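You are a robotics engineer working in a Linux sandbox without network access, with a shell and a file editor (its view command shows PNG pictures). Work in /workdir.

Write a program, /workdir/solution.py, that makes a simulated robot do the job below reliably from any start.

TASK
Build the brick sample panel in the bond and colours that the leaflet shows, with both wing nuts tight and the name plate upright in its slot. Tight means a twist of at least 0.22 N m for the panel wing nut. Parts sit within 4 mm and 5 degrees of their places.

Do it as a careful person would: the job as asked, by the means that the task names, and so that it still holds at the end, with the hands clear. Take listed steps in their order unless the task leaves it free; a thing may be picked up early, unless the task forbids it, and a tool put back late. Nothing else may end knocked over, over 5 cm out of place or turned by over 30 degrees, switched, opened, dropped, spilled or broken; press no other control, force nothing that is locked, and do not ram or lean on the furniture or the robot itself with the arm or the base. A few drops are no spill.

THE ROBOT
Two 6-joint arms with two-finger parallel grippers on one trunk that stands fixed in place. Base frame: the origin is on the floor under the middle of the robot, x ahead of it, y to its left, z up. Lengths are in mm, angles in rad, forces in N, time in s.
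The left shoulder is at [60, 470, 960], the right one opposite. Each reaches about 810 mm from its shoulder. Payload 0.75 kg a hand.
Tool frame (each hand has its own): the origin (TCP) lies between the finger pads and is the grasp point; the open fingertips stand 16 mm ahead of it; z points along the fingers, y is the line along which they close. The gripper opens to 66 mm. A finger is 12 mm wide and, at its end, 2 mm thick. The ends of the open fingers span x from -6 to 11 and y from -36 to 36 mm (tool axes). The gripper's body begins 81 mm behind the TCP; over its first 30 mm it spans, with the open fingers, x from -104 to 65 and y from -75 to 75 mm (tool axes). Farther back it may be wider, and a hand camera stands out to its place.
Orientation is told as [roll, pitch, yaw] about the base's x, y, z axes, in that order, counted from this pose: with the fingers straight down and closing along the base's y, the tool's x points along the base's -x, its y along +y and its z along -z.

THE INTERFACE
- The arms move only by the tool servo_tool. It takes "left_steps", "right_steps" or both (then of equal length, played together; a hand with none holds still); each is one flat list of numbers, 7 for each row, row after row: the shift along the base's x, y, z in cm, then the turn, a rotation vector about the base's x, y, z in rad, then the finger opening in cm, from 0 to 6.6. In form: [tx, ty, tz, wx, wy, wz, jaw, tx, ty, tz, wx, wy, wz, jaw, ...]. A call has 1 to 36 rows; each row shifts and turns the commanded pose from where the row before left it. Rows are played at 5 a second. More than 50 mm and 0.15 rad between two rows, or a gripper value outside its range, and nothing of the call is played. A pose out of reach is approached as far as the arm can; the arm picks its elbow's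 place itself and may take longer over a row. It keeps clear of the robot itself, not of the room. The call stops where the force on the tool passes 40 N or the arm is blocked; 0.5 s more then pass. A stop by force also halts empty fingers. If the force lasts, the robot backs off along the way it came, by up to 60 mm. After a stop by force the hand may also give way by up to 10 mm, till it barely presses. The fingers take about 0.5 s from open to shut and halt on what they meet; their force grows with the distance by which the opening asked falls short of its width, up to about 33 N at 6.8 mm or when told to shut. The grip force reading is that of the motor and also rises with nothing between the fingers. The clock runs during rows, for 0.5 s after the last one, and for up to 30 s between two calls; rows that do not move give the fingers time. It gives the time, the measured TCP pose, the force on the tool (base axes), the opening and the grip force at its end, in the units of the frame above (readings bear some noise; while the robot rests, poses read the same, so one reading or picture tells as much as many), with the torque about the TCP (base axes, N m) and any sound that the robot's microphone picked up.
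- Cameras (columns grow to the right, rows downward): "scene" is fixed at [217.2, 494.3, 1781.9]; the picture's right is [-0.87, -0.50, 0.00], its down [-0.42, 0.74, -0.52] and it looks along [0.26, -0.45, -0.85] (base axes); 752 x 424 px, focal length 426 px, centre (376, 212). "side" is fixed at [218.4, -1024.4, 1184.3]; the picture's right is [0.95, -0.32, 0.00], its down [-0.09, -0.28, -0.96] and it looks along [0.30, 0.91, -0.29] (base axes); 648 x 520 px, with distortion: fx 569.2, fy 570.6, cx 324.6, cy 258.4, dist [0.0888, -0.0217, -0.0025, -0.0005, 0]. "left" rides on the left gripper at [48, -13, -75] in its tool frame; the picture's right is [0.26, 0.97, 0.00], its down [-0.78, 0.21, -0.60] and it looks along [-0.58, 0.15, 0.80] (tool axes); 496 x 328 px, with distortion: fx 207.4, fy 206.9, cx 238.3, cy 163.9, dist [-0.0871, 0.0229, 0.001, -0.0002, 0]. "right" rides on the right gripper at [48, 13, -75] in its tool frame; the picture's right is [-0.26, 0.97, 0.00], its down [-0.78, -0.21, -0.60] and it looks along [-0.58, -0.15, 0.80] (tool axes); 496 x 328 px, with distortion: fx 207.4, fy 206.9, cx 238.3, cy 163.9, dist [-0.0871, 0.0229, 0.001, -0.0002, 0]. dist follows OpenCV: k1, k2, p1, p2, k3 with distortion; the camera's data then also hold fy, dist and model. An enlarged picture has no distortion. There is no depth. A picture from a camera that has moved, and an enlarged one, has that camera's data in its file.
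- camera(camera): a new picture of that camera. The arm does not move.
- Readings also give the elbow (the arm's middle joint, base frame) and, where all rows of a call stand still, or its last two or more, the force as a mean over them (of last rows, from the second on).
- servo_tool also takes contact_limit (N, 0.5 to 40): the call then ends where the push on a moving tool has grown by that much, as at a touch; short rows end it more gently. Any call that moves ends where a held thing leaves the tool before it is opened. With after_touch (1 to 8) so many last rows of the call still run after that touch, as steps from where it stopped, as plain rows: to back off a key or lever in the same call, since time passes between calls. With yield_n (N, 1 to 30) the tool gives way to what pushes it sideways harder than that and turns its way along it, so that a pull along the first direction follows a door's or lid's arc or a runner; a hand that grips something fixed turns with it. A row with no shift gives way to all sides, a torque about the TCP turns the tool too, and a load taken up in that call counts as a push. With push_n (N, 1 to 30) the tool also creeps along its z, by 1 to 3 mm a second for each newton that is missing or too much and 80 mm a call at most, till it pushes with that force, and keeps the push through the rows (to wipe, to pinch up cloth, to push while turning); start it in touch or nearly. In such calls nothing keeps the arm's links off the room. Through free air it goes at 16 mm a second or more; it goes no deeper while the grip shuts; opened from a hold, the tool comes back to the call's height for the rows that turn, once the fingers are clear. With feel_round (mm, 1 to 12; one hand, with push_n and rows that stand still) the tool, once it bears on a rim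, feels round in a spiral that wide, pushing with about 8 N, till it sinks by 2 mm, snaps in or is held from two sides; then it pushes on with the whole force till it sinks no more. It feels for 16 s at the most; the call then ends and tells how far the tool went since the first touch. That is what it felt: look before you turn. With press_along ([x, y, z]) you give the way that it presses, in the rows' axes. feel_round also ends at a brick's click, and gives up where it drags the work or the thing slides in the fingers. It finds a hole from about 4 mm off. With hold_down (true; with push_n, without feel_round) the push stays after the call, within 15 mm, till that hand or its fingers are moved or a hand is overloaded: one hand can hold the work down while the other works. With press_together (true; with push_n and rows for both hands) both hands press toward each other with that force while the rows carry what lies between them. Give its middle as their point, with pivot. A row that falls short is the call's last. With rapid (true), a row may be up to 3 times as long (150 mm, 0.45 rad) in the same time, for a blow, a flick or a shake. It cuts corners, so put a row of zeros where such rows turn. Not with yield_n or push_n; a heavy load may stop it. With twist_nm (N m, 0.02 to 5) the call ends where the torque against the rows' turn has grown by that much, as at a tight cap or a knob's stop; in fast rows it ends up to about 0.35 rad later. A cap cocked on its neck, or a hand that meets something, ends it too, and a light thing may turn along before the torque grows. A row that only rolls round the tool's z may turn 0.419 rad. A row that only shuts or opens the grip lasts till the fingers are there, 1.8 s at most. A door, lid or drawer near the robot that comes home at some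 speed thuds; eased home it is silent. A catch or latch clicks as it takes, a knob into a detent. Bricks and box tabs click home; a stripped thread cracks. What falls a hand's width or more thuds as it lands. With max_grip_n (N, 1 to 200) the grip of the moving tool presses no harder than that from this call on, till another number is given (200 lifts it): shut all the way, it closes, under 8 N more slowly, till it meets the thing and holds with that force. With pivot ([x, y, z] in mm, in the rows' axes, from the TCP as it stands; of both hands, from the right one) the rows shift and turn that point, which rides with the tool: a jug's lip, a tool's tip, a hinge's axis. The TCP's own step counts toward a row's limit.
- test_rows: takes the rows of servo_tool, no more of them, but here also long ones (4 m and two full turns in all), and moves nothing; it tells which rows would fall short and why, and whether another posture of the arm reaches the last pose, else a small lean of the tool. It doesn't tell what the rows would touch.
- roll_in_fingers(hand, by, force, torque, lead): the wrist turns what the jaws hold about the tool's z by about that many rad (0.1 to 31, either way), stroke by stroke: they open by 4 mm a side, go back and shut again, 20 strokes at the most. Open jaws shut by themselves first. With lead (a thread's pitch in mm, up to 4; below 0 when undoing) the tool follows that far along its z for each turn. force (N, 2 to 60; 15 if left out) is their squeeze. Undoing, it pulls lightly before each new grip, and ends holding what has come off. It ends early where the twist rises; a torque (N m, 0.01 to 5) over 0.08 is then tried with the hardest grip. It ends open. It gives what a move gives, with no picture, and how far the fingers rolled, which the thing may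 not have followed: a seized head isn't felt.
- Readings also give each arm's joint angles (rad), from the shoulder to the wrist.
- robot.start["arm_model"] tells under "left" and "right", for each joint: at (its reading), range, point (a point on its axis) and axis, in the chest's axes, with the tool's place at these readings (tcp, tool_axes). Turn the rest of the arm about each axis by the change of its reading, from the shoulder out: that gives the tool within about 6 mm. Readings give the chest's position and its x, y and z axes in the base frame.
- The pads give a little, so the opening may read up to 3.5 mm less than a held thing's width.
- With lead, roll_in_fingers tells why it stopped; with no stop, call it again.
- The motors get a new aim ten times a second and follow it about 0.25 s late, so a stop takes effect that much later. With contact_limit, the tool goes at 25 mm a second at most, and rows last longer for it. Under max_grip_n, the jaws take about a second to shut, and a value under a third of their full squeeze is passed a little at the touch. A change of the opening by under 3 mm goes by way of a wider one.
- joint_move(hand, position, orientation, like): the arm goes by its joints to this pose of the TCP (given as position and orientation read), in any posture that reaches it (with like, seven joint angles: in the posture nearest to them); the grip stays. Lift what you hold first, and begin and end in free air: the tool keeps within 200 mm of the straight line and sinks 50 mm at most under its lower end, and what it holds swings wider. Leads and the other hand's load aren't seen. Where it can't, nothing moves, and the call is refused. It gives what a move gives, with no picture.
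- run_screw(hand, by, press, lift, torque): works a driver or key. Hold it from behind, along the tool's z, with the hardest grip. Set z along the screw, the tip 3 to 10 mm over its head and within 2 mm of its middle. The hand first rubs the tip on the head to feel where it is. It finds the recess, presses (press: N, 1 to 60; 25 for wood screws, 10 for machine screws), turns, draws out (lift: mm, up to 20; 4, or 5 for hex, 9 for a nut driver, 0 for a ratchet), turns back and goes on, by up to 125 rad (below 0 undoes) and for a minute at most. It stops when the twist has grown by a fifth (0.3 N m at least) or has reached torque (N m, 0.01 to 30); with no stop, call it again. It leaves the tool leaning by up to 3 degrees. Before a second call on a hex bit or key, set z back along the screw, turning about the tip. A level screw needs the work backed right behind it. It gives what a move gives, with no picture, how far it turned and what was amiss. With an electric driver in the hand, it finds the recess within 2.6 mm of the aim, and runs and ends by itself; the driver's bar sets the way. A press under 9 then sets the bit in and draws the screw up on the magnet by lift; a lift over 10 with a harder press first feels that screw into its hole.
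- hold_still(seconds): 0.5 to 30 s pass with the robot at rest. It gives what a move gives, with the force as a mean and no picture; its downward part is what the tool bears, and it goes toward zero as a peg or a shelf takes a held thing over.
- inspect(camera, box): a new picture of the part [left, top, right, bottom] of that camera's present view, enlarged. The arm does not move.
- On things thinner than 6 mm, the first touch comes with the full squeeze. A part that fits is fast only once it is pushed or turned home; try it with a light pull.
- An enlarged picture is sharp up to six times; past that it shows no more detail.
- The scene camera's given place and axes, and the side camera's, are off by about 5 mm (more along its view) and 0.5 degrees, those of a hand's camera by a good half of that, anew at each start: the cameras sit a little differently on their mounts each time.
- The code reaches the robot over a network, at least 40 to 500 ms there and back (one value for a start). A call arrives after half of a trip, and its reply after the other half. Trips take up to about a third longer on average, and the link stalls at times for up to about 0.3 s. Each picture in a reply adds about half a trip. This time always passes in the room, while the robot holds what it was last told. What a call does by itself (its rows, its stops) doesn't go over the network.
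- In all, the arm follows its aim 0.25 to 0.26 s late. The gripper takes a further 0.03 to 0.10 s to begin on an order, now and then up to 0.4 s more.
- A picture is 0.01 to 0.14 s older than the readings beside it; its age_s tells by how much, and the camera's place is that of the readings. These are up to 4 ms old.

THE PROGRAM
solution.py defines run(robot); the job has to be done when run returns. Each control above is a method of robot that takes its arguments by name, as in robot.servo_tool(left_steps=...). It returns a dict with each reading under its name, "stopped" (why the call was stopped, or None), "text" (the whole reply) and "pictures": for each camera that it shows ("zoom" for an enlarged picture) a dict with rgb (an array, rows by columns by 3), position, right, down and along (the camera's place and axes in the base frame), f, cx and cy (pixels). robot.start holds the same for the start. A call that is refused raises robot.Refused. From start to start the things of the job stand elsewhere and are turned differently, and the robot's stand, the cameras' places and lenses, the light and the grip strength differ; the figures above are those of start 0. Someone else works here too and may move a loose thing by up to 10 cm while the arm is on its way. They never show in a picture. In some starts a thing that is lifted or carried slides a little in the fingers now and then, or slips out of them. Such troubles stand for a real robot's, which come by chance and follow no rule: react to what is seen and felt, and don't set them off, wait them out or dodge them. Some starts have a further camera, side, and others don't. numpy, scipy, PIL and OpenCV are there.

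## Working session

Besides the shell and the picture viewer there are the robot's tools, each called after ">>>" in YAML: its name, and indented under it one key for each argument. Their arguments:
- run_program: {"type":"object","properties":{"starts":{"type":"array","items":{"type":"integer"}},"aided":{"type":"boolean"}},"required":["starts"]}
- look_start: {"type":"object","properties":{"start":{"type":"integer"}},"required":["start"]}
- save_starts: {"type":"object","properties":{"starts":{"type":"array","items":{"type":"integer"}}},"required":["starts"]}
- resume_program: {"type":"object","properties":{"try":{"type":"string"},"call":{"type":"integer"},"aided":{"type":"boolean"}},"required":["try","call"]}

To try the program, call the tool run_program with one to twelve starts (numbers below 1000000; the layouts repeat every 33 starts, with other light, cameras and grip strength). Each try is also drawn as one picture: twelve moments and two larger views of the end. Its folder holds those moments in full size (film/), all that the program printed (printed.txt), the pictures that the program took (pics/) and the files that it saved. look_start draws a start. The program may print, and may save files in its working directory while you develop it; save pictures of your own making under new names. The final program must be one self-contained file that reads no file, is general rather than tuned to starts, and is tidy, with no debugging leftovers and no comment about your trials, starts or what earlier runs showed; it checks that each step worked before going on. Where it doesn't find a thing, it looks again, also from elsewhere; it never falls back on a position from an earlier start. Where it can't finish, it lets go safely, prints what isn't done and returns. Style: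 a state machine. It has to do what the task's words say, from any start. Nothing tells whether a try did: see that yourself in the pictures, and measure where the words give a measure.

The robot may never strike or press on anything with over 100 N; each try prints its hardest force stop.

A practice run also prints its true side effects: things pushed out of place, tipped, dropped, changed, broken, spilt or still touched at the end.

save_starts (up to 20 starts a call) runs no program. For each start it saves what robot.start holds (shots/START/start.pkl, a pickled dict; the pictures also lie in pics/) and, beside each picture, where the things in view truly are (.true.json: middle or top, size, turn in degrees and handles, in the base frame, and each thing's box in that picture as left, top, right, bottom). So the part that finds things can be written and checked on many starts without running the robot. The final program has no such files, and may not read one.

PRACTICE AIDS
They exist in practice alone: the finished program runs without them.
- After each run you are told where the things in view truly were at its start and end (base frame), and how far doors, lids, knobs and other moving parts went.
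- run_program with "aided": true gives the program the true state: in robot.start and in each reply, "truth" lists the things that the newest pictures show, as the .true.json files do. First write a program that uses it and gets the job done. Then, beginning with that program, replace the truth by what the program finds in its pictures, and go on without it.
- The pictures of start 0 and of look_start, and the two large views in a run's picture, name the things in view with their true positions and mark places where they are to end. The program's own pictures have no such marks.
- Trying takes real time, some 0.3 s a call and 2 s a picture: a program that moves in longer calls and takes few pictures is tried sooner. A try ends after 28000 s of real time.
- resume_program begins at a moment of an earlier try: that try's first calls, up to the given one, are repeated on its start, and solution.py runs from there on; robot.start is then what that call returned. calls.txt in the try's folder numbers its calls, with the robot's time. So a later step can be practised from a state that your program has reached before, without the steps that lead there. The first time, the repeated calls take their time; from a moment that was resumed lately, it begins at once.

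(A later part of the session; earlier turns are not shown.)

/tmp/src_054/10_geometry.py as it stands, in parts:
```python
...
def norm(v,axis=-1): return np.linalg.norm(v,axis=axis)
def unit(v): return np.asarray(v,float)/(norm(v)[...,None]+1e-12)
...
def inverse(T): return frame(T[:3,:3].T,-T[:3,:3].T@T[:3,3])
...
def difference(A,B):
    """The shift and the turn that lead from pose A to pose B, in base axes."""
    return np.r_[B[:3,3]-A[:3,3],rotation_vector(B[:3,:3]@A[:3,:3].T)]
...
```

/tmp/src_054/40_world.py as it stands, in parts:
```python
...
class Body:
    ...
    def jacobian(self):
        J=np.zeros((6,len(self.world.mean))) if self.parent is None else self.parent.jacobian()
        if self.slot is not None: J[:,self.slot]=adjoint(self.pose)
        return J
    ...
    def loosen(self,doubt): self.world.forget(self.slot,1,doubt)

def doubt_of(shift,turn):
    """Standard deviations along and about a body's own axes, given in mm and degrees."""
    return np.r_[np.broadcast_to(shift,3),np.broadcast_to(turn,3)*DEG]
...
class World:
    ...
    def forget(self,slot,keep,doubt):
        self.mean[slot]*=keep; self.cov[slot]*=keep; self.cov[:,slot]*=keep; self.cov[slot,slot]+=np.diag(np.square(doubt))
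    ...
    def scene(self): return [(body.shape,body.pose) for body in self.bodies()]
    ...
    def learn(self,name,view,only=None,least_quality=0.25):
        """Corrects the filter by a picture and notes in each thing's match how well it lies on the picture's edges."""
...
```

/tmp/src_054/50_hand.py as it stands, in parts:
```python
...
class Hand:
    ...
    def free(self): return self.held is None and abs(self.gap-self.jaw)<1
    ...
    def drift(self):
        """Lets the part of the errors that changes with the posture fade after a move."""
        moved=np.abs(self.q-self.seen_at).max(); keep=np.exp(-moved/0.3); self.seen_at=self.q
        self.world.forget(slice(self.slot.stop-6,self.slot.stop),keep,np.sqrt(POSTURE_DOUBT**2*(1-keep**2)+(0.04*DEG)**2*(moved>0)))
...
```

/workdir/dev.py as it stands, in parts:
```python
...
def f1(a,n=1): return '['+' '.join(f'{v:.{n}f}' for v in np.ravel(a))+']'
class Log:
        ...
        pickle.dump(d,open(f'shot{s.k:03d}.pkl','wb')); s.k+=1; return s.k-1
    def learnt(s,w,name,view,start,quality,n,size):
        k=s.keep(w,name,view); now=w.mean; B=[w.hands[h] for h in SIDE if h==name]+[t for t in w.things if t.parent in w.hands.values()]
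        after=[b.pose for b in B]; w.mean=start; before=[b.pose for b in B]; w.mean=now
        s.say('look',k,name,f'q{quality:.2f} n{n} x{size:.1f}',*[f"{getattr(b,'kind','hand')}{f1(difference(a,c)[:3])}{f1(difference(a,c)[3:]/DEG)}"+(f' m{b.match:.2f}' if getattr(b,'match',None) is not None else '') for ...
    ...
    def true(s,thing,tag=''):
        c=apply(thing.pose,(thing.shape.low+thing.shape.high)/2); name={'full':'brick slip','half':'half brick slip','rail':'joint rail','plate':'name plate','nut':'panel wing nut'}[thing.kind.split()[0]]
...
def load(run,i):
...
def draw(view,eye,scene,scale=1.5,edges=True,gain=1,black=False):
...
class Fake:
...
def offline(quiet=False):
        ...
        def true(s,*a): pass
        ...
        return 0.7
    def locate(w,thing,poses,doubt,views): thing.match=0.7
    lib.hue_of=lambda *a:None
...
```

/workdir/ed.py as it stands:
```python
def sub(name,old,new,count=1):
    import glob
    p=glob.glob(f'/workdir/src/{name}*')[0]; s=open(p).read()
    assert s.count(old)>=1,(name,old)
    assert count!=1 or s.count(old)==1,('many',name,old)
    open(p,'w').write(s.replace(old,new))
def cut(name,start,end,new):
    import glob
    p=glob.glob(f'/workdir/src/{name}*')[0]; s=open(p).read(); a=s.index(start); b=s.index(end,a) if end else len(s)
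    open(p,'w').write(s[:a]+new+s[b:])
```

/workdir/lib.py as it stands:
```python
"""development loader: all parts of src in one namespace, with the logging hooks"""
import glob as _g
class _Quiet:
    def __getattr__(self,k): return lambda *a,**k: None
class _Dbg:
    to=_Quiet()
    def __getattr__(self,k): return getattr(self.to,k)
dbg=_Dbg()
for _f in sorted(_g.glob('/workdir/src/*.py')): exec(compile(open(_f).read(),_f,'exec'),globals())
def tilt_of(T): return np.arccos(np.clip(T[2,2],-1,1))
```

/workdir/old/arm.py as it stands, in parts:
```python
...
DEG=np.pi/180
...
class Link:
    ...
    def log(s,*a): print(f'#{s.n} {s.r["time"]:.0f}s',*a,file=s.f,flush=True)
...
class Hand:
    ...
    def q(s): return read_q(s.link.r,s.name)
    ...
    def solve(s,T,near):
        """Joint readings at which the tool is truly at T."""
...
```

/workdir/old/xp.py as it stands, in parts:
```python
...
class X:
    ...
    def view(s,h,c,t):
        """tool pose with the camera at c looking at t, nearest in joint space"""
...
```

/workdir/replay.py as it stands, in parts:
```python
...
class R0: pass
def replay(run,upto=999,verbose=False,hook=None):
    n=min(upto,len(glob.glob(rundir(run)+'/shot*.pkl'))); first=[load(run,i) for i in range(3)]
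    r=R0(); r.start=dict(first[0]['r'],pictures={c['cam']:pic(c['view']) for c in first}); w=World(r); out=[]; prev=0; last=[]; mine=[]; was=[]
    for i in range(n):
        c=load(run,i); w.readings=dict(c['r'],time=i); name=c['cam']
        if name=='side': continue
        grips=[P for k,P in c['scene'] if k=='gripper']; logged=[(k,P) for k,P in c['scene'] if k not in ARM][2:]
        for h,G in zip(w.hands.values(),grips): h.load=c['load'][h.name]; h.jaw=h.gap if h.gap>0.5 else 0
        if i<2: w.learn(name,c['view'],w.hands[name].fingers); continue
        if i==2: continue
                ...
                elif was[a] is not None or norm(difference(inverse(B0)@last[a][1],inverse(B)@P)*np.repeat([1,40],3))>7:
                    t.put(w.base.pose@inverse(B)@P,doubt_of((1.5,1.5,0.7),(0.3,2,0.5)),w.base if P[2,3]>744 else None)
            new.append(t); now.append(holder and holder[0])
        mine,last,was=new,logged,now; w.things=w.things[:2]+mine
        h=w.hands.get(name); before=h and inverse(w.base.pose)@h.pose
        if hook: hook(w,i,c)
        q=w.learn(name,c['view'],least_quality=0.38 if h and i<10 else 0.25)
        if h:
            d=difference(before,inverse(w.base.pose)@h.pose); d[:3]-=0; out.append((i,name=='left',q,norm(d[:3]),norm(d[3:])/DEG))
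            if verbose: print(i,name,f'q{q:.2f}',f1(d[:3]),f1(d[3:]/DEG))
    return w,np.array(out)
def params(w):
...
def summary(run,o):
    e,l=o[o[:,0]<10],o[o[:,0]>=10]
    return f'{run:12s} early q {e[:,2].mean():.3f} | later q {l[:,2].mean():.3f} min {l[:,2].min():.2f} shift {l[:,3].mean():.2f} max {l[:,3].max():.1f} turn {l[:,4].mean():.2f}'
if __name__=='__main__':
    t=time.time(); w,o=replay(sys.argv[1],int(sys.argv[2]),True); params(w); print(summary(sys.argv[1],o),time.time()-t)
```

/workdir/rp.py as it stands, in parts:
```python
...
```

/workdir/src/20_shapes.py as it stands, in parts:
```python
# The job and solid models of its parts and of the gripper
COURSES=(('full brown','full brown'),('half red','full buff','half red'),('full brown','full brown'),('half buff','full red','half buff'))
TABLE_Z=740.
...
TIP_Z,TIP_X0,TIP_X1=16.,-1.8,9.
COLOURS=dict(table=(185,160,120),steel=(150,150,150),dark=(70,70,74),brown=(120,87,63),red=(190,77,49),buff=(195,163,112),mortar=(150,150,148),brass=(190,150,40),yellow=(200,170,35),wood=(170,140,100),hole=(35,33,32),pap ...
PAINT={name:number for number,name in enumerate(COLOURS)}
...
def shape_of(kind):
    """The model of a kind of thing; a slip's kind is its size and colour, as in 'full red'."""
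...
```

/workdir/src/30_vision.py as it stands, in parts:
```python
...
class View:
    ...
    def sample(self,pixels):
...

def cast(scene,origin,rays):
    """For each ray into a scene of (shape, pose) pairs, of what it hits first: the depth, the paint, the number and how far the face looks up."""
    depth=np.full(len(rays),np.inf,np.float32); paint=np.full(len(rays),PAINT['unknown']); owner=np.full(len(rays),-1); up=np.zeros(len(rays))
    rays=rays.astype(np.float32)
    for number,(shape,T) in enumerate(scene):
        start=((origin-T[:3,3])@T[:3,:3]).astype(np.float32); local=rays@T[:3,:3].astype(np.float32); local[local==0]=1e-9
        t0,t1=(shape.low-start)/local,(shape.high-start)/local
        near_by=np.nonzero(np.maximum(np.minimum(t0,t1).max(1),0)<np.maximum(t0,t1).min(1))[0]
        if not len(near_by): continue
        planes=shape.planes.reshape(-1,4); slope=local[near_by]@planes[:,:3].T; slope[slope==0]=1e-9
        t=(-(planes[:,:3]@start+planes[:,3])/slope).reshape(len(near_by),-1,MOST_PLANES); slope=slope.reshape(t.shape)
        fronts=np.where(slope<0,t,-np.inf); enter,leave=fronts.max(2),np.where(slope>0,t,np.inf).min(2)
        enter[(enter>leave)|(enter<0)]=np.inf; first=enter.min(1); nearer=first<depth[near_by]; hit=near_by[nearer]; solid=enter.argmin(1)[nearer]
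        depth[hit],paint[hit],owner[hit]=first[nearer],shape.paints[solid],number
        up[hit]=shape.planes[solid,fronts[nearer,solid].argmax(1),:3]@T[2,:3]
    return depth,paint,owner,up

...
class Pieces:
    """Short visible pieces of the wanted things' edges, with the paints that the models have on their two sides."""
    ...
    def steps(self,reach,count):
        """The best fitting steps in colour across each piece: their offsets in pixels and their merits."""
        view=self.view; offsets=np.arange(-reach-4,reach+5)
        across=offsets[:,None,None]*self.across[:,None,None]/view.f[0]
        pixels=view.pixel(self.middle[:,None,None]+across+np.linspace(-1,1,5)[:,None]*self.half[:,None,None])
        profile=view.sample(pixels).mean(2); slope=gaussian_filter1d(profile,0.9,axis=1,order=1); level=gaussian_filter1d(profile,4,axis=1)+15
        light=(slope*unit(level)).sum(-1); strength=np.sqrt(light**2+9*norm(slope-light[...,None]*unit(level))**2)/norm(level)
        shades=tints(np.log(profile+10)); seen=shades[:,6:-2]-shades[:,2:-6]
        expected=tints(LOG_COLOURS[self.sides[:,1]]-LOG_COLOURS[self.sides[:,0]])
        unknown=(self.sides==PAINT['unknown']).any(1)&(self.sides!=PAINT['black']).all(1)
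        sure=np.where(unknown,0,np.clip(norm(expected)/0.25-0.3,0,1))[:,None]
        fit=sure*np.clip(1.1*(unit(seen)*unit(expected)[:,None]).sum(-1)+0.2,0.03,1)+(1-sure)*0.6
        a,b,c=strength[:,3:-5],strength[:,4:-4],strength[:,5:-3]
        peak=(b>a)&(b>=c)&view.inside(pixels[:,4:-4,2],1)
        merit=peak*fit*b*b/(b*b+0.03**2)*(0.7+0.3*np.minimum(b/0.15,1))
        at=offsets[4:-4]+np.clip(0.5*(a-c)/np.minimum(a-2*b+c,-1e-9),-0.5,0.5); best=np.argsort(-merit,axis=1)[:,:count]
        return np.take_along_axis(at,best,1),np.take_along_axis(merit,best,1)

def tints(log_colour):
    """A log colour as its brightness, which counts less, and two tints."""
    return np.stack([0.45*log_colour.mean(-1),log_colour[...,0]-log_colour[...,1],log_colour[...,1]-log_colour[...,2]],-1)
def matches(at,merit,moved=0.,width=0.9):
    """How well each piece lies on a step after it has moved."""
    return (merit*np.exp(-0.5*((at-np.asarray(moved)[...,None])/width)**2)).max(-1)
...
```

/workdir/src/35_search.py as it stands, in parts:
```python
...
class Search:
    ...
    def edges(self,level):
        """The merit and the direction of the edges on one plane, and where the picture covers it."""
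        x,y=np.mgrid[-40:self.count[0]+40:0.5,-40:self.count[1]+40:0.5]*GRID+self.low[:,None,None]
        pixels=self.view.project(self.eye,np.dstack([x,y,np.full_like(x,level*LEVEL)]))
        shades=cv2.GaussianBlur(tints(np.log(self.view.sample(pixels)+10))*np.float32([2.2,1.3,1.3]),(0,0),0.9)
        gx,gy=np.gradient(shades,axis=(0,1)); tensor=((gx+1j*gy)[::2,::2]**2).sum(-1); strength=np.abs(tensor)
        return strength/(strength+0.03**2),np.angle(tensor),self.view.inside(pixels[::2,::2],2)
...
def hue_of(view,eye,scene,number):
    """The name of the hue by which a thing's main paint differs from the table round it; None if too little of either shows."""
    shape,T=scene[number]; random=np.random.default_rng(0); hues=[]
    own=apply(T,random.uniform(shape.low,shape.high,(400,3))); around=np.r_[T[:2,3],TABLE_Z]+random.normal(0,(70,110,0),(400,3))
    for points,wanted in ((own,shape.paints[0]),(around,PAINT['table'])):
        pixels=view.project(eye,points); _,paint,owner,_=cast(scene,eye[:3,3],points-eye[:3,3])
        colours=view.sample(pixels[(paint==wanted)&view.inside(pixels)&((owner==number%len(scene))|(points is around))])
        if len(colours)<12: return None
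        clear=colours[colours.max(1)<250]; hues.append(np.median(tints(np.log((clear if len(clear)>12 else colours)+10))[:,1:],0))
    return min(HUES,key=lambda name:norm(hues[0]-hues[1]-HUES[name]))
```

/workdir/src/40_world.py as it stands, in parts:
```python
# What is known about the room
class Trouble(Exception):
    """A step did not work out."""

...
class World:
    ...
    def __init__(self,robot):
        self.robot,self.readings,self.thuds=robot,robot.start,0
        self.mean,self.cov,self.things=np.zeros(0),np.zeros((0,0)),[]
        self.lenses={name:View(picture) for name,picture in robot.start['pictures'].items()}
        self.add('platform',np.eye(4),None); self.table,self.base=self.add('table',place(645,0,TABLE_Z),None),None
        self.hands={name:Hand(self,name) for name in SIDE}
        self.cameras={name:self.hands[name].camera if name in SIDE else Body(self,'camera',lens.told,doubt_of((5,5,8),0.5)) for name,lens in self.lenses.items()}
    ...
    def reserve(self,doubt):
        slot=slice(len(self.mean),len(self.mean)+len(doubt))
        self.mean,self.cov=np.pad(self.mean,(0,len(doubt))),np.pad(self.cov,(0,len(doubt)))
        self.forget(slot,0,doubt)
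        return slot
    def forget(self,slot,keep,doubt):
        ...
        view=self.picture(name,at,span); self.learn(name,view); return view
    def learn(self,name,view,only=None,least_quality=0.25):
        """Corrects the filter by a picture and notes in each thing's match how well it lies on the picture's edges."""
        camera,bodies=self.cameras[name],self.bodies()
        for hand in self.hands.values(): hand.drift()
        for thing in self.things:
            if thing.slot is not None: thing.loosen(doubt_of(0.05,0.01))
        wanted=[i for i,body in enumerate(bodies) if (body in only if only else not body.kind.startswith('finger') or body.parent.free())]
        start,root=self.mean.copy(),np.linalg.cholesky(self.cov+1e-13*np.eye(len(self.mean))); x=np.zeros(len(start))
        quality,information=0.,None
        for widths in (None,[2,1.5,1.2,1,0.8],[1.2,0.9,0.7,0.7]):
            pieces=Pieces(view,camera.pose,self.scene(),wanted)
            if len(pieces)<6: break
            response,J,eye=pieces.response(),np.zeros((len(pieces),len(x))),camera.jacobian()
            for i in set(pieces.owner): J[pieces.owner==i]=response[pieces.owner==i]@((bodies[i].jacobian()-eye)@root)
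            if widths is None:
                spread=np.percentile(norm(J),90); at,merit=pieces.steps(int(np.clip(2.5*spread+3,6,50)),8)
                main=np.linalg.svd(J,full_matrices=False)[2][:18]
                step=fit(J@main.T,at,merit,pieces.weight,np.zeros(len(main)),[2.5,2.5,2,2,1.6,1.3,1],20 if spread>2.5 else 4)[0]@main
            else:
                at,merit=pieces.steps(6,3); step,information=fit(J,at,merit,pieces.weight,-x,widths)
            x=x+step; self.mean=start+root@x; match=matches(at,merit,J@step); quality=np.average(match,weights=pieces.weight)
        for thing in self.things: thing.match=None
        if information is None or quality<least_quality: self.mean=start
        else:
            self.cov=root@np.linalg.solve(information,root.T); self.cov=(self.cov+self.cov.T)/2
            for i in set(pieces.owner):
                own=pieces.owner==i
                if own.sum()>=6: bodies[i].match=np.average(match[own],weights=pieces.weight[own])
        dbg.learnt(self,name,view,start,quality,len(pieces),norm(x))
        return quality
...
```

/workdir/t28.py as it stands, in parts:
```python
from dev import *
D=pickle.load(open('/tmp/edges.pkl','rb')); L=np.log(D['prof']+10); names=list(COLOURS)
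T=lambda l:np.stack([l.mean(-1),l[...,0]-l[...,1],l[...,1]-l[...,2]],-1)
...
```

```bash
cd /workdir; cat > t29.py <<'E'
from dev import *
from scipy.optimize import minimize
D=pickle.load(open('/tmp/edges.pkl','rb')); rng=np.random.default_rng(0)
s=(rng.random(len(D['up']))<0.3)&(D['sides']!=PAINT['black']).all(1); D={k:v[s] for k,v in D.items()}; profile=D['prof']; names=list(COLOURS)
T=lambda l:np.stack([l.mean(-1),l[...,0]-l[...,1],l[...,1]-l[...,2]],-1)
slope=gaussian_filter1d(profile,0.9,axis=1,order=1); level=gaussian_filter1d(profile,4,axis=1)+15
light=(slope*unit(level)).sum(-1); strength=np.sqrt(light**2+9*norm(slope-light[...,None]*unit(level))**2)/norm(level)
sh=T(np.log(profile+10)); a,b,c=strength[:,3:-5],strength[:,4:-4],strength[:,5:-3]; peak=(b>a)&(b>=c)
at=np.arange(-14,15)+np.clip(0.5*(a-c)/np.minimum(a-2*b+c,-1e-9),-0.5,0.5)
I,O=np.nonzero(peak&(b>0.006)); B=b[I,O]; AT=at[I,O]; C0,C1=sh[I,O+2],sh[I,O+6]; S=D['sides'][I]; UP=np.clip(D['up'][I],0,1); Wt=D['weight']; true=np.abs(AT)<1.3; use=true|(np.abs(AT)>2.2)
print(len(Wt),len(I),true.sum())
def report(m,tag):
    def at_(x,w=0.9):
        out=np.zeros(len(Wt)); np.maximum.at(out,I,m*np.exp(-0.5*((AT-x)/w)**2)); return out
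    t=at_(0); f=np.mean([at_(x) for x in (-12,-9,-7,-5,-4,4,5,7,9,12)],0); out=f'{tag}: true {np.average(t,weights=Wt):.3f} false {np.average(f,weights=Wt):.3f} |'
    for k in ('full brown','full buff','full red','rail','base','nut','plate','leaflet'): u=D['kind']==k; out+=f' {k} {np.average(t[u],weights=Wt[u]):.2f}/{np.average(f[u],weights=Wt[u]):.2f}'
    print(out)
def old():
    w=np.array([0.45,1,1]); E=T(LOG_COLOURS); e=(E[S[:,1]]-E[S[:,0]])*w; unknown=(S==PAINT['unknown']).any(1); sure=np.where(unknown,0,np.clip(norm(e)/0.25-0.3,0,1))
    fit=sure*np.clip(1.1*(unit((C1-C0)*w)*unit(e)).sum(-1)+0.2,0.03,1)+(1-sure)*0.6
    return fit*B*B/(B*B+0.03**2)*(0.7+0.3*np.minimum(B/0.15,1))
NEW=dict(table=(4.75,0.12,0.2),steel=(4.97,0.02,0.04),dark=(4.3,0.02,0.02),brown=(4.5,0.25,0.21),red=(4.55,0.73,0.28),buff=(5.05,0.11,0.25),mortar=(4.95,0.03,0.06),brass=(4.7,0.21,0.8),yellow=(5.1,0.16,0.9),wood=(5.2,0.15,0.25),hole=(3.6,0.01,0.02),paper=(5.3,0.05,0.08),black=(3.8,0.04,0.05),unknown=(4.6,0.15,0.15))
E=np.array([NEW[n] for n in names]); unknown=(S==PAINT['unknown'])
def new(p,absolute=True):
    shade,wb,k0,k1,g0,g1,neutral,b0,t0,t1,floor,hi=p
    e=E[S]-(shade*(1-UP))[...,None]*[1,-0.02,-0.03]; w=np.array([wb,1,1]); d=(e[:,1]-e[:,0])*w
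    sure=np.where(unknown.any(1),0,np.clip(norm(d)/k0-k1,0,1))
    fit=sure*np.clip(g0*(unit((C1-C0)*w)*unit(d)).sum(-1)+g1,0.03,1)+(1-sure)*neutral
    m=fit*B*B/(B*B+b0**2)*(1-hi+hi*np.minimum(B/0.15,1))
    if absolute:
        r=norm((C0+C1)[:,1:]/2-e[:,:,1:].mean(1))/(t0+t1*norm(e[:,:,1:]-E[0,1:]).max(1)); m=m*np.where(unknown.any(1),0.85,floor+(1-floor)/(1+r**4))
    return m
def loss(m,k=1.): m=np.clip(m*k,1e-3,0.995); return -np.average((2.5*true*np.log(m)+~true*np.log(1-m))[use],weights=Wt[I][use])
if __name__=='__main__':
  m=old(); report(m,'old'); print(min(loss(m,k) for k in (0.7,0.85,1)))
  p=np.array([0.5,0.3,0.15,0.2,1.1,0.1,0.5,0.03,0.07,0.4,0.2,0.3])
  for absolute in (False,True):
    r=minimize(lambda x:loss(new(p*(1+x),absolute)),0*p,method='L-BFGS-B',options=dict(maxiter=25,eps=1e-3)); q=p*(1+r.x); print(r.fun,q.round(3).tolist()); report(new(q,absolute),'new')
E
OMP_NUM_THREADS=1 python3 t29.py
```

```text
40762 201349 35832
old: true 0.554 false 0.082 | full brown 0.56/0.07 full buff 0.48/0.07 full red 0.67/0.04 rail 0.59/0.08 base 0.50/0.10 nut 0.52/0.09 plate 0.53/0.09 leaflet 0.49/0.09
0.49680773716984455
0.42412316559093616 [0.467, 0.157, 0.153, -0.167, 1.179, -0.14, 0.667, 0.035, 0.07, 0.4, 0.2, 0.489]
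new: true 0.553 false 0.058 | full brown 0.58/0.05 full buff 0.48/0.06 full red 0.68/0.03 rail 0.62/0.06 base 0.45/0.07 nut 0.51/0.08 plate 0.49/0.06 leaflet 0.50/0.07
0.4059512202231269 [0.483, 0.188, 0.123, 0.103, 1.006, 0.089, 0.726, 0.038, 0.113, 0.257, 0.144, 0.39]
new: true 0.557 false 0.056 | full brown 0.57/0.04 full buff 0.50/0.05 full red 0.68/0.02 rail 0.62/0.06 base 0.46/0.08 nut 0.50/0.06 plate 0.44/0.04 leaflet 0.50/0.07
```

```bash
cd /workdir; python3 - <<'E'
from ed import *
cut('20_','COLOURS=dict','MOST_PLANES','''COLOURS=dict(table=(4.75,0.12,0.2),steel=(4.97,0.02,0.04),dark=(4.3,0.02,0.02),brown=(4.5,0.25,0.21),red=(4.55,0.73,0.28),buff=(5.05,0.11,0.25),mortar=(4.95,0.03,0.06),brass=(4.7,0.21,0.8),yellow=(5.1,0.16,0.9),wood=(5.2,0.15,0.25),hole=(3.6,0.01,0.02),paper=(5.3,0.05,0.08),black=(3.8,0.04,0.05),unknown=(5.2,0.08,0.08))
PAINT={name:number for number,name in enumerate(COLOURS)}
TINTS,SHADE=np.array(list(COLOURS.values())),np.array([-0.47,0.01,0.015])
''')
cut('30_',"        shades=tints(np.log(profile+10))","        a,b,c=strength","""        weights=np.array([0.17,1,1]); shades=tints(profile)*weights; seen=shades[:,6:-2]-shades[:,2:-6]
        expected=np.diff(TINTS[self.sides]+SHADE*(1-np.clip(self.up,0,1))[...,None],axis=1)*weights
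        unknown=(self.sides==PAINT['unknown']).any(1)&(self.sides!=PAINT['black']).all(1)
        sure=np.where(unknown[:,None],0,np.minimum(norm(expected)/0.15+0.15,1))
        fit=sure*np.clip(1.18*(unit(seen)*unit(expected)).sum(-1)-0.14,0.03,1)+(1-sure)*0.66
""")
sub('30_',"b*b/(b*b+0.03**2)*(0.7+0.3*np.minimum(b/0.15,1))","b*b/(b*b+0.033**2)*(0.55+0.45*np.minimum(b/0.15,1))")
cut('30_',"def tints(","def matches",'''def tints(rgb):
    """A colour as the logarithms of its brightness, of red over green and of green over blue."""
    log=np.log(rgb+10); return np.stack([log.mean(-1),log[...,0]-log[...,1],log[...,1]-log[...,2]],-1)
''')
sub('35_',"tints(np.log(self.view.sample(pixels)+10))*np.float32([2.2,1.3,1.3])","tints(self.view.sample(pixels))*np.float32([1,1.3,1.3])")
sub('35_',"tints(np.log((clear if len(clear)>12 else colours)+10))","tints(clear if len(clear)>12 else colours)")
E
P=1 python3 rp.py 60 pass
```

```text
== pass
050          early q 0.669 | later q 0.455 min 0.13 shift 1.13 max 5.7 turn 0.24
   l stand [-0.3 -1.5 1.7] [0.06 0.03 -0.01] off [1.5 0.2 -0.4 -4.0 1.2 -1.3] give [-0.01 -0.01 0.15 -0.13 -0.01] play [0.13 0.00 -0.10] cam [-1.7 2.0 -2.9] [0.06 -0.02 -0.23]
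   r stand [0.1 1.5 0.1] [0.01 0.05 -0.00] off [0.0 0.5 -1.4 -0.0 2.2 -0.5] give [-0.00 0.05 -0.11 -0.14 -0.04] play [0.09 0.13 -0.19] cam [-2.5 0.6 2.2] [0.19 0.63 0.16]
051          early q 0.554 | later q 0.555 min 0.36 shift 0.85 max 2.2 turn 0.19
   l stand [0.0 -2.6 1.4] [0.10 -0.05 -0.00] off [0.7 0.0 0.2 -3.6 -0.4 2.8] give [-0.00 -0.05 0.08 0.08 0.01] play [0.09 -0.03 0.06] cam [-0.0 1.9 5.6] [0.07 0.19 0.06]
   r stand [0.6 2.4 0.2] [-0.01 -0.01 0.01] off [1.7 0.5 -0.9 -3.7 -0.6 -0.5] give [0.01 0.01 0.09 0.04 -0.02] play [0.07 0.04 -0.13] cam [-1.0 -2.1 -1.4] [0.42 0.31 0.39]
052          early q 0.550 | later q 0.545 min 0.34 shift 1.36 max 6.2 turn 0.27
   l stand [-0.2 0.0 1.1] [-0.01 -0.01 -0.00] off [0.7 0.3 -0.4 -2.4 1.7 -1.5] give [-0.01 0.00 -0.02 -0.00 0.01] play [0.08 -0.07 0.07] cam [-1.0 1.8 3.0] [-0.03 -0.09 -0.15]
   r stand [0.2 -0.1 -1.1] [0.19 0.10 -0.01] off [-1.2 -0.7 0.6 3.9 0.7 -1.1] give [-0.04 0.03 -0.09 0.11 0.02] play [-0.03 -0.08 0.07] cam [-1.8 1.6 -0.9] [0.52 -0.22 -0.00]
053          early q 0.576 | later q 0.569 min 0.40 shift 0.90 max 2.8 turn 0.18
   l stand [0.1 0.8 1.6] [0.02 0.00 0.00] off [-0.2 0.0 -0.2 0.5 0.3 -1.0] give [-0.00 -0.01 0.02 0.16 0.00] play [0.06 0.01 0.03] cam [0.5 0.9 3.0] [0.30 -0.04 0.04]
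   r stand [-0.1 -0.8 1.5] [0.03 -0.01 -0.00] off [-0.6 -0.5 0.9 2.3 -1.1 2.9] give [-0.01 0.03 -0.00 0.13 -0.02] play [0.03 -0.07 -0.12] cam [-4.3 1.7 -0.5] [0.41 -0.00 0.17]
054_start24  early q 0.593 | later q 0.576 min 0.37 shift 0.86 max 2.7 turn 0.17
   l stand [0.3 0.3 1.3] [-0.04 -0.01 0.01] off [-1.2 -0.1 0.3 3.8 0.6 1.5] give [0.01 -0.03 0.12 0.07 -0.01] play [-0.05 -0.02 -0.02] cam [3.4 -1.4 -0.9] [0.22 0.02 -0.38]
   r stand [-0.5 -1.3 0.8] [0.03 0.06 0.00] off [0.1 -0.1 0.1 -0.2 0.5 -1.3] give [-0.01 0.02 0.03 -0.07 0.01] play [-0.02 0.12 0.03] cam [1.1 0.9 3.2] [0.25 0.07 0.07]
054_start25  early q 0.527 | later q 0.543 min 0.41 shift 0.79 max 3.1 turn 0.15
   l stand [0.0 -0.1 1.0] [-0.04 0.06 0.00] off [-0.5 -0.3 0.3 0.6 0.9 -0.5] give [-0.01 -0.02 0.03 0.11 -0.02] play [0.08 0.04 -0.13] cam [0.7 0.4 -6.9] [-0.06 -0.01 -0.33]
   r stand [0.1 0.2 0.8] [0.03 0.04 -0.00] off [-0.6 -0.3 0.3 2.5 -0.3 0.2] give [0.01 -0.04 -0.08 0.15 -0.02] play [0.10 0.11 -0.10] cam [-2.6 0.1 -1.0] [0.27 0.42 0.32]
054_start26  early q 0.526 | later q 0.471 min 0.36 shift 1.38 max 5.5 turn 0.25
   l stand [0.1 0.6 0.8] [0.07 -0.01 -0.00] off [0.2 -0.7 0.8 1.7 -1.5 -0.7] give [0.04 -0.02 -0.08 -0.45 0.03] play [-0.08 0.23 0.19] cam [0.4 3.8 -1.8] [0.25 -0.03 -0.16]
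   r stand [-0.8 -1.4 0.3] [0.06 0.08 -0.00] off [-0.6 -0.7 0.8 2.3 -0.8 2.0] give [0.00 0.02 0.01 0.10 -0.01] play [0.11 0.06 -0.06] cam [2.2 -0.4 6.1] [0.22 0.10 0.23]
054_start27  early q 0.554 | later q 0.558 min 0.43 shift 0.79 max 2.6 turn 0.16
   l stand [0.1 0.2 0.4] [-0.01 0.01 -0.00] off [0.1 0.0 -0.3 1.5 1.9 4.6] give [0.00 0.00 0.00 0.01 -0.02] play [0.08 0.00 -0.14] cam [2.3 1.4 4.1] [0.37 -0.15 -0.23]
   r stand [-0.7 -1.1 0.2] [0.03 0.02 -0.00] off [-0.8 -1.0 1.5 1.8 1.0 2.5] give [0.01 0.02 0.03 0.15 -0.02] play [0.03 0.06 -0.10] cam [1.3 3.9 -3.8] [0.36 0.09 0.08]
ALL          early q 0.569 | later q 0.537 min 0.13 shift 0.99 max 6.2 turn 0.20 63s
```

```bash
cd /workdir; cat > t30.py <<'E'
from replay import *
run,shots=sys.argv[1],eval(sys.argv[2]); ims=[]
def hook(w,i,c):
    if i in shots:
        name=c['cam']; m,P=w.mean.copy(),w.cov.copy(); seen={h:h.seen_at for h in w.hands.values()}
        a=draw(c['view'],w.cameras[name].pose,w.scene(),1.3)
        q=w.learn(name,c['view']); b=draw(c['view'],w.cameras[name].pose,w.scene(),1.3); l=draw(c['view'],c['eye'],[(shape_of(k),T) for k,T in c['scene']],1.3)
        print(i,q,f1(difference(inverse([T for k,T in c['scene'] if k=='base'][0])@c['eye'],inverse(w.base.pose)@w.cameras[name].pose)*np.repeat([1,57],3)))
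        w.mean,w.cov=m,P
        for h in seen: h.seen_at=seen[h]
        ims.append(np.hstack([a,b,l]))
replay(run,max(shots)+1,True,hook); cv2.imwrite('v/a.png',np.vstack(ims))
E
OMP_NUM_THREADS=1 python3 t30.py 050 "[6,7,10]"
```

```text
4 left q0.71 [-8.5 -3.0 2.7] [3.8 -1.4 -2.5]
5 left q0.69 [-1.4 -1.8 -0.8] [0.4 -0.0 -0.0]
6 0.5603035699358452 [9.8 -0.0 3.7 -0.1 1.4 -0.2]
6 right q0.56 [-11.0 9.6 4.4] [2.3 1.4 2.3]
7 0.5694272528805036 [9.8 1.5 3.5 -0.1 1.3 -0.2]
7 right q0.57 [-1.9 5.9 3.5] [1.2 -0.2 0.1]
8 left q0.73 [-5.2 -3.3 -1.4] [0.4 1.2 -0.8]
9 left q0.76 [0.3 0.0 -0.1] [0.1 -0.1 -0.1]
10 0.30259719343164615 [10.6 4.5 -0.8 -0.7 0.4 -0.8]
10 right q0.30 [-3.1 3.4 -3.4] [-0.8 0.1 0.7]
```

View /workdir/v/a.png

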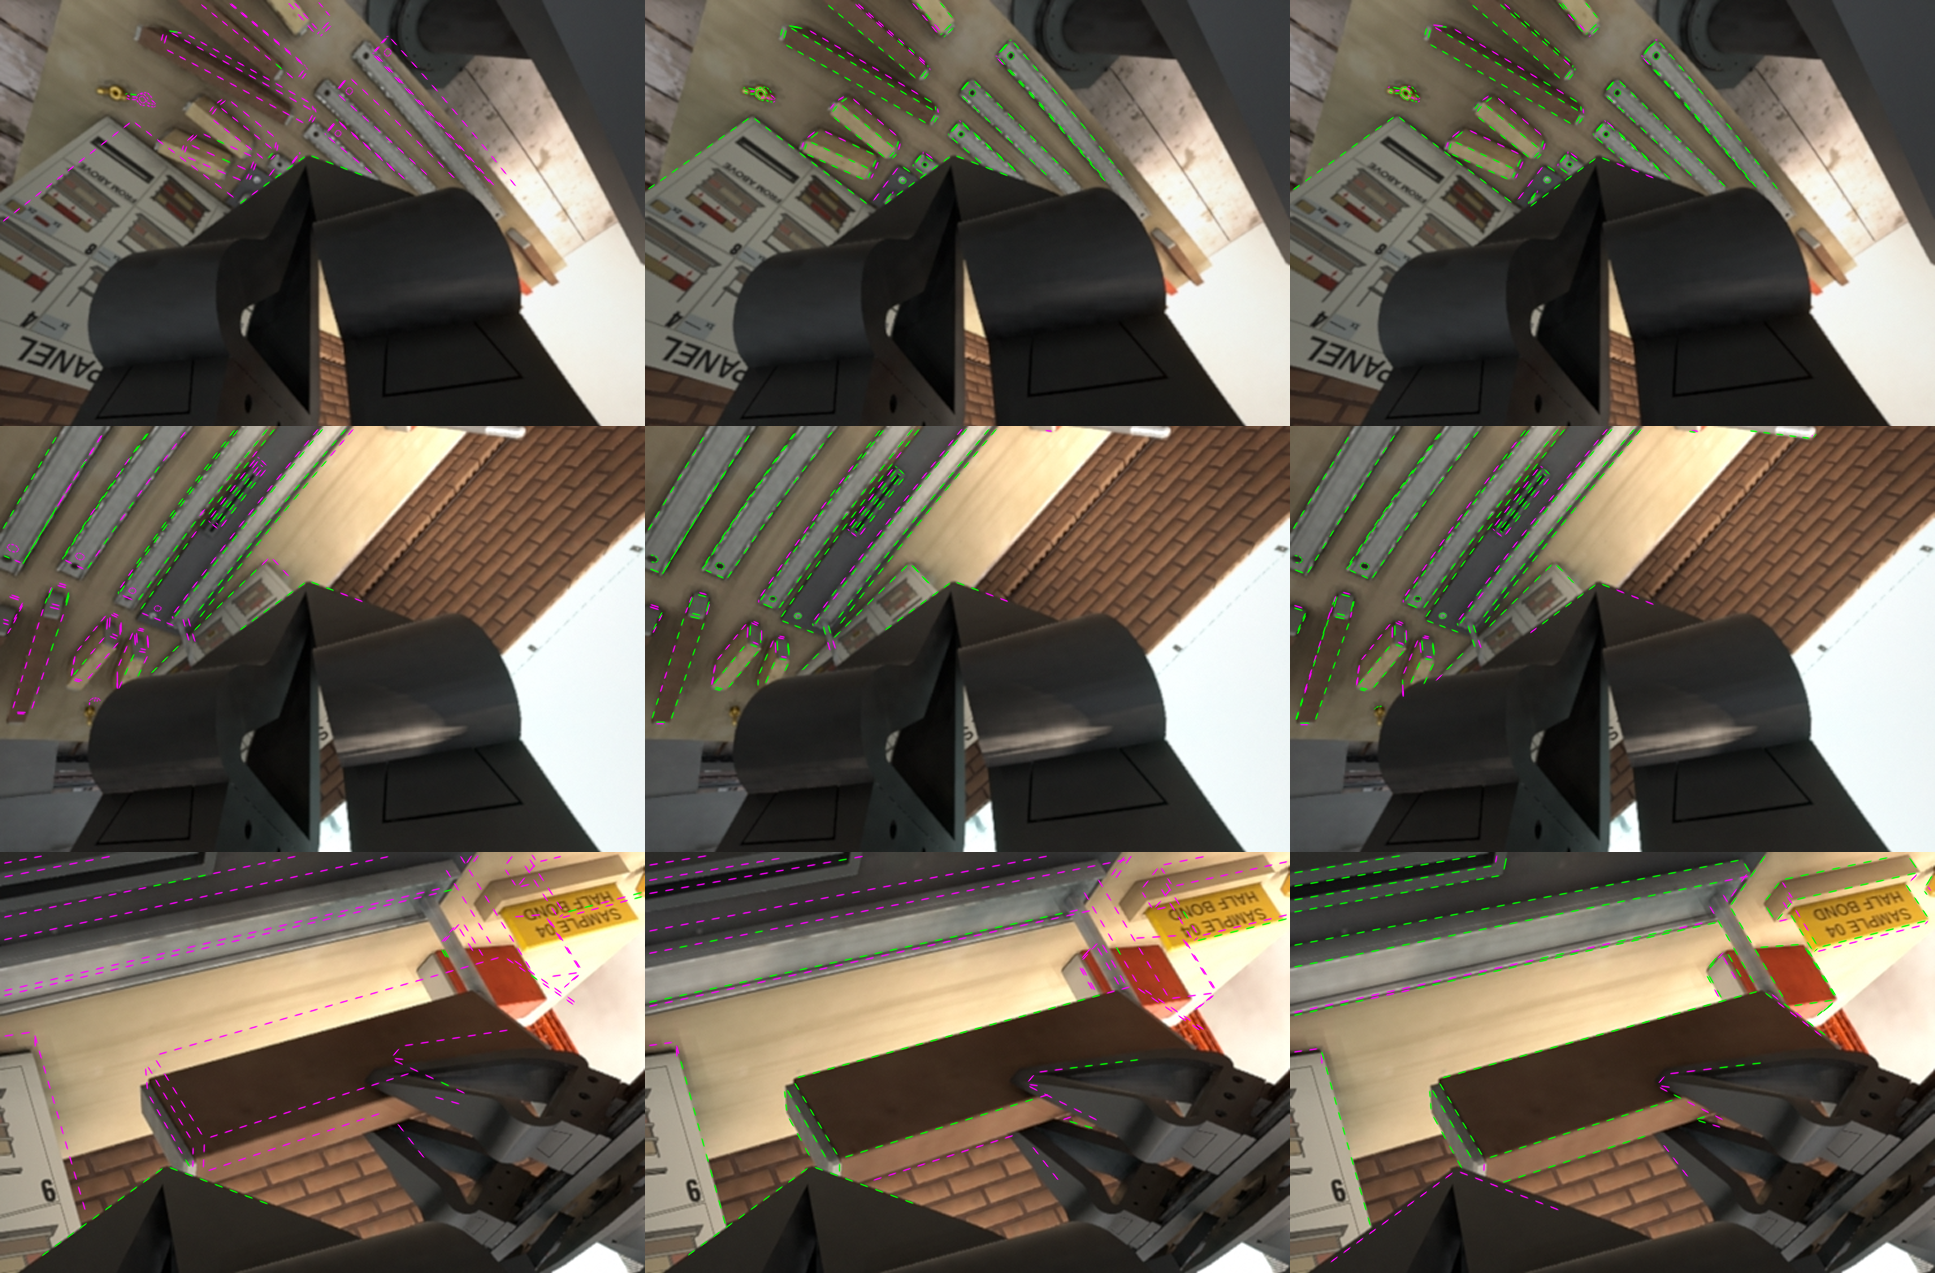

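```bash
cd /workdir; python3 - <<'E'
from ed import *
cut('40_',"    def learn(self","    def locate(",'''    def align(self,camera,view,wanted,cov):
        """Fits the errors, which have this covariance about the filter's mean, to a picture; the filter stays as it is."""
        bodies,start,root=self.bodies(),self.mean,np.linalg.cholesky(cov+1e-13*np.eye(len(cov))); x=np.zeros(len(start))
        for widths in STAGES:
            pieces=Pieces(view,camera.pose,self.scene(),wanted)
            if len(pieces)<6:
                self.mean=start
                return Fit(0.,0.,start,cov,{})
            response,J,eye=pieces.response(),np.zeros((len(pieces),len(x))),camera.jacobian()
            for i in set(pieces.owner): J[pieces.owner==i]=response[pieces.owner==i]@((bodies[i].jacobian()-eye)@root)
            if widths is None:
                spread=np.percentile(norm(J),90); at,merit=pieces.steps(int(np.clip(2.5*spread+3,6,50)),8)
                main=np.linalg.svd(J,full_matrices=False)[2][:18]
                step=fit(J@main.T,at,merit,pieces.weight,np.zeros(len(main)),[2.5,2.5,2,2,1.6,1.3,1],20 if spread>2.5 else 4)[0]@main
            else:
                at,merit=pieces.steps(6,3); step,information=fit(J,at,merit,pieces.weight,-x,widths)
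            x=x+step; self.mean=start+root@x
        match=matches(at,merit,J@step); cov=root@np.linalg.solve(np.eye(len(x))+TRUST(self,camera)*(information-np.eye(len(x))),root.T); mean,self.mean=self.mean,start
        own={i:pieces.owner==i for i in set(pieces.owner) if (pieces.owner==i).sum()>=6}; dbg.fitted(len(pieces),norm(x))
        return Fit(np.average(match,weights=pieces.weight),pieces.weight.sum(),mean,(cov+cov.T)/2,{bodies[i]:np.average(match[mask],weights=pieces.weight[mask]) for i,mask in own.items()})
    def learn(self,name,view,only=None,least_quality=0.25):
        """Corrects the filter by a picture and notes in each thing's match how well it lies on the picture's edges.
        If the picture fits clearly better with renewed doubt about the camera and its arm, the filter had been too sure."""
        camera,start=self.cameras[name],self.mean
        for hand in self.hands.values(): hand.drift()
        for thing in self.things:
            if thing.slot is not None: thing.loosen(doubt_of(0.05,0.01))
        wanted=[i for i,body in enumerate(self.bodies()) if (body in only if only else not body.kind.startswith('finger') or body.parent.free())]
        best=self.align(camera,view,wanted,self.cov)
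        if not only and best.weight and best.quality<0.6 and REOPEN:
            other=self.align(camera,view,wanted,self.cov+np.diag(np.square(REOPEN*self.first_doubts*camera.jacobian().any(0))))
            if other.quality>best.quality+GAIN+3/best.weight: dbg.say('REOPENED',name,best.quality,other.quality); best=other
        if best.quality>=least_quality: self.mean,self.cov=best.mean,best.cov
        for thing in self.things: thing.match=best.matches.get(thing) if best.quality>=least_quality else None
        dbg.learnt(self,name,view,start,best.quality)
        return best.quality
''')
sub('40_',"class Trouble(","""Fit=collections.namedtuple('Fit','quality weight mean cov matches')
STAGES=(None,[2,1.5,1.2,1,0.8],[1.2,0.9,0.7,0.7])
REOPEN,GAIN,TRUST=0.3,0.02,lambda w,c:1
class Trouble(""")
sub('40_',"self.mean,self.cov,self.things=np.zeros(0),np.zeros((0,0)),[]","self.mean,self.cov,self.first_doubts,self.things=np.zeros(0),np.zeros((0,0)),np.zeros(0),[]")
sub('40_',"        self.forget(slot,0,doubt)\n        return slot","        self.forget(slot,0,doubt); self.first_doubts=np.r_[self.first_doubts,doubt]\n        return slot")
s=open('dev.py').read()
s=s.replace("    def learnt(s,w,name,view,start,quality,n,size):\n","    def fitted(s,n,size): s.fit=n,size\n    def learnt(s,w,name,view,start,quality):\n        n,size=getattr(s,'fit',(0,0))\n")
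open('dev.py','w').write(s)
s=open('replay.py').read()
s=s.replace("def replay(run,upto=999,verbose=False,hook=None):\n","""class Count:
    def __init__(s): s.n=0
    def say(s,*a): s.n+=a[0]=='REOPENED'
    def __getattr__(s,k): return lambda *a,**k:None
def replay(run,upto=999,verbose=False,hook=None):
    dbg.to=Count()
""").replace("norm(d[3:])/DEG))","norm(d[3:])/DEG,dbg.to.n)); dbg.to.n=0").replace("turn {l[:,4].mean():.2f}'","turn {l[:,4].mean():.2f} reopened {o[:,5].sum():.0f}'").replace("f1(d[3:]/DEG))\n","f1(d[3:]/DEG),'R'*int(out[-1][5]))\n")
open('replay.py','w').write(s)
E
python3 rp.py 50 pass "REOPEN=0;STAGES=(None,[2,2,1.5,1.5,1.2,1],[1.5,1.5,1.2,1.2,1,0.8],[1.2,1.2,0.9,0.9,0.7,0.7])"
```

```text
== pass
050          early q 0.669 | later q 0.580 min 0.43 shift 1.53 max 10.7 turn 0.25 reopened 1
051          early q 0.554 | later q 0.559 min 0.35 shift 0.89 max 2.2 turn 0.21 reopened 1
052          early q 0.630 | later q 0.580 min 0.39 shift 1.04 max 3.7 turn 0.20 reopened 2
053          early q 0.576 | later q 0.569 min 0.40 shift 0.85 max 2.8 turn 0.19 reopened 0
054_start24  early q 0.593 | later q 0.582 min 0.48 shift 0.82 max 2.7 turn 0.16 reopened 0
054_start25  early q 0.527 | later q 0.546 min 0.41 shift 0.86 max 3.1 turn 0.15 reopened 1
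054_start26  early q 0.565 | later q 0.507 min 0.36 shift 1.48 max 8.1 turn 0.27 reopened 2
054_start27  early q 0.554 | later q 0.558 min 0.45 shift 0.69 max 1.8 turn 0.14 reopened 1
ALL          early q 0.585 | later q 0.562 min 0.35 shift 1.01 max 10.7 turn 0.20 reopened 8 86s
== REOPEN=0;STAGES=(None,[2,2,1.5,1.5,1.2,1],[1.5,1.5,1.2,1.2,1,0.8],[1.2,1.2,0.9,0.9,0.7,0.7])
050          early q 0.671 | later q 0.491 min 0.17 shift 1.49 max 7.2 turn 0.28 reopened 0
051          early q 0.556 | later q 0.559 min 0.36 shift 0.89 max 2.2 turn 0.20 reopened 0
052          early q 0.571 | later q 0.557 min 0.34 shift 1.40 max 7.2 turn 0.25 reopened 0
053          early q 0.575 | later q 0.570 min 0.40 shift 0.84 max 2.6 turn 0.19 reopened 0
054_start24  early q 0.592 | later q 0.582 min 0.48 shift 0.82 max 2.7 turn 0.16 reopened 0
054_start25  early q 0.527 | later q 0.545 min 0.41 shift 0.84 max 3.1 turn 0.15 reopened 0
054_start26  early q 0.525 | later q 0.493 min 0.36 shift 1.74 max 8.2 turn 0.27 reopened 0
054_start27  early q 0.400 | later q 0.459 min 0.35 shift 2.95 max 13.5 turn 0.78 reopened 0
ALL          early q 0.557 | later q 0.535 min 0.17 shift 1.32 max 13.5 turn 0.27 reopened 0 66s
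```

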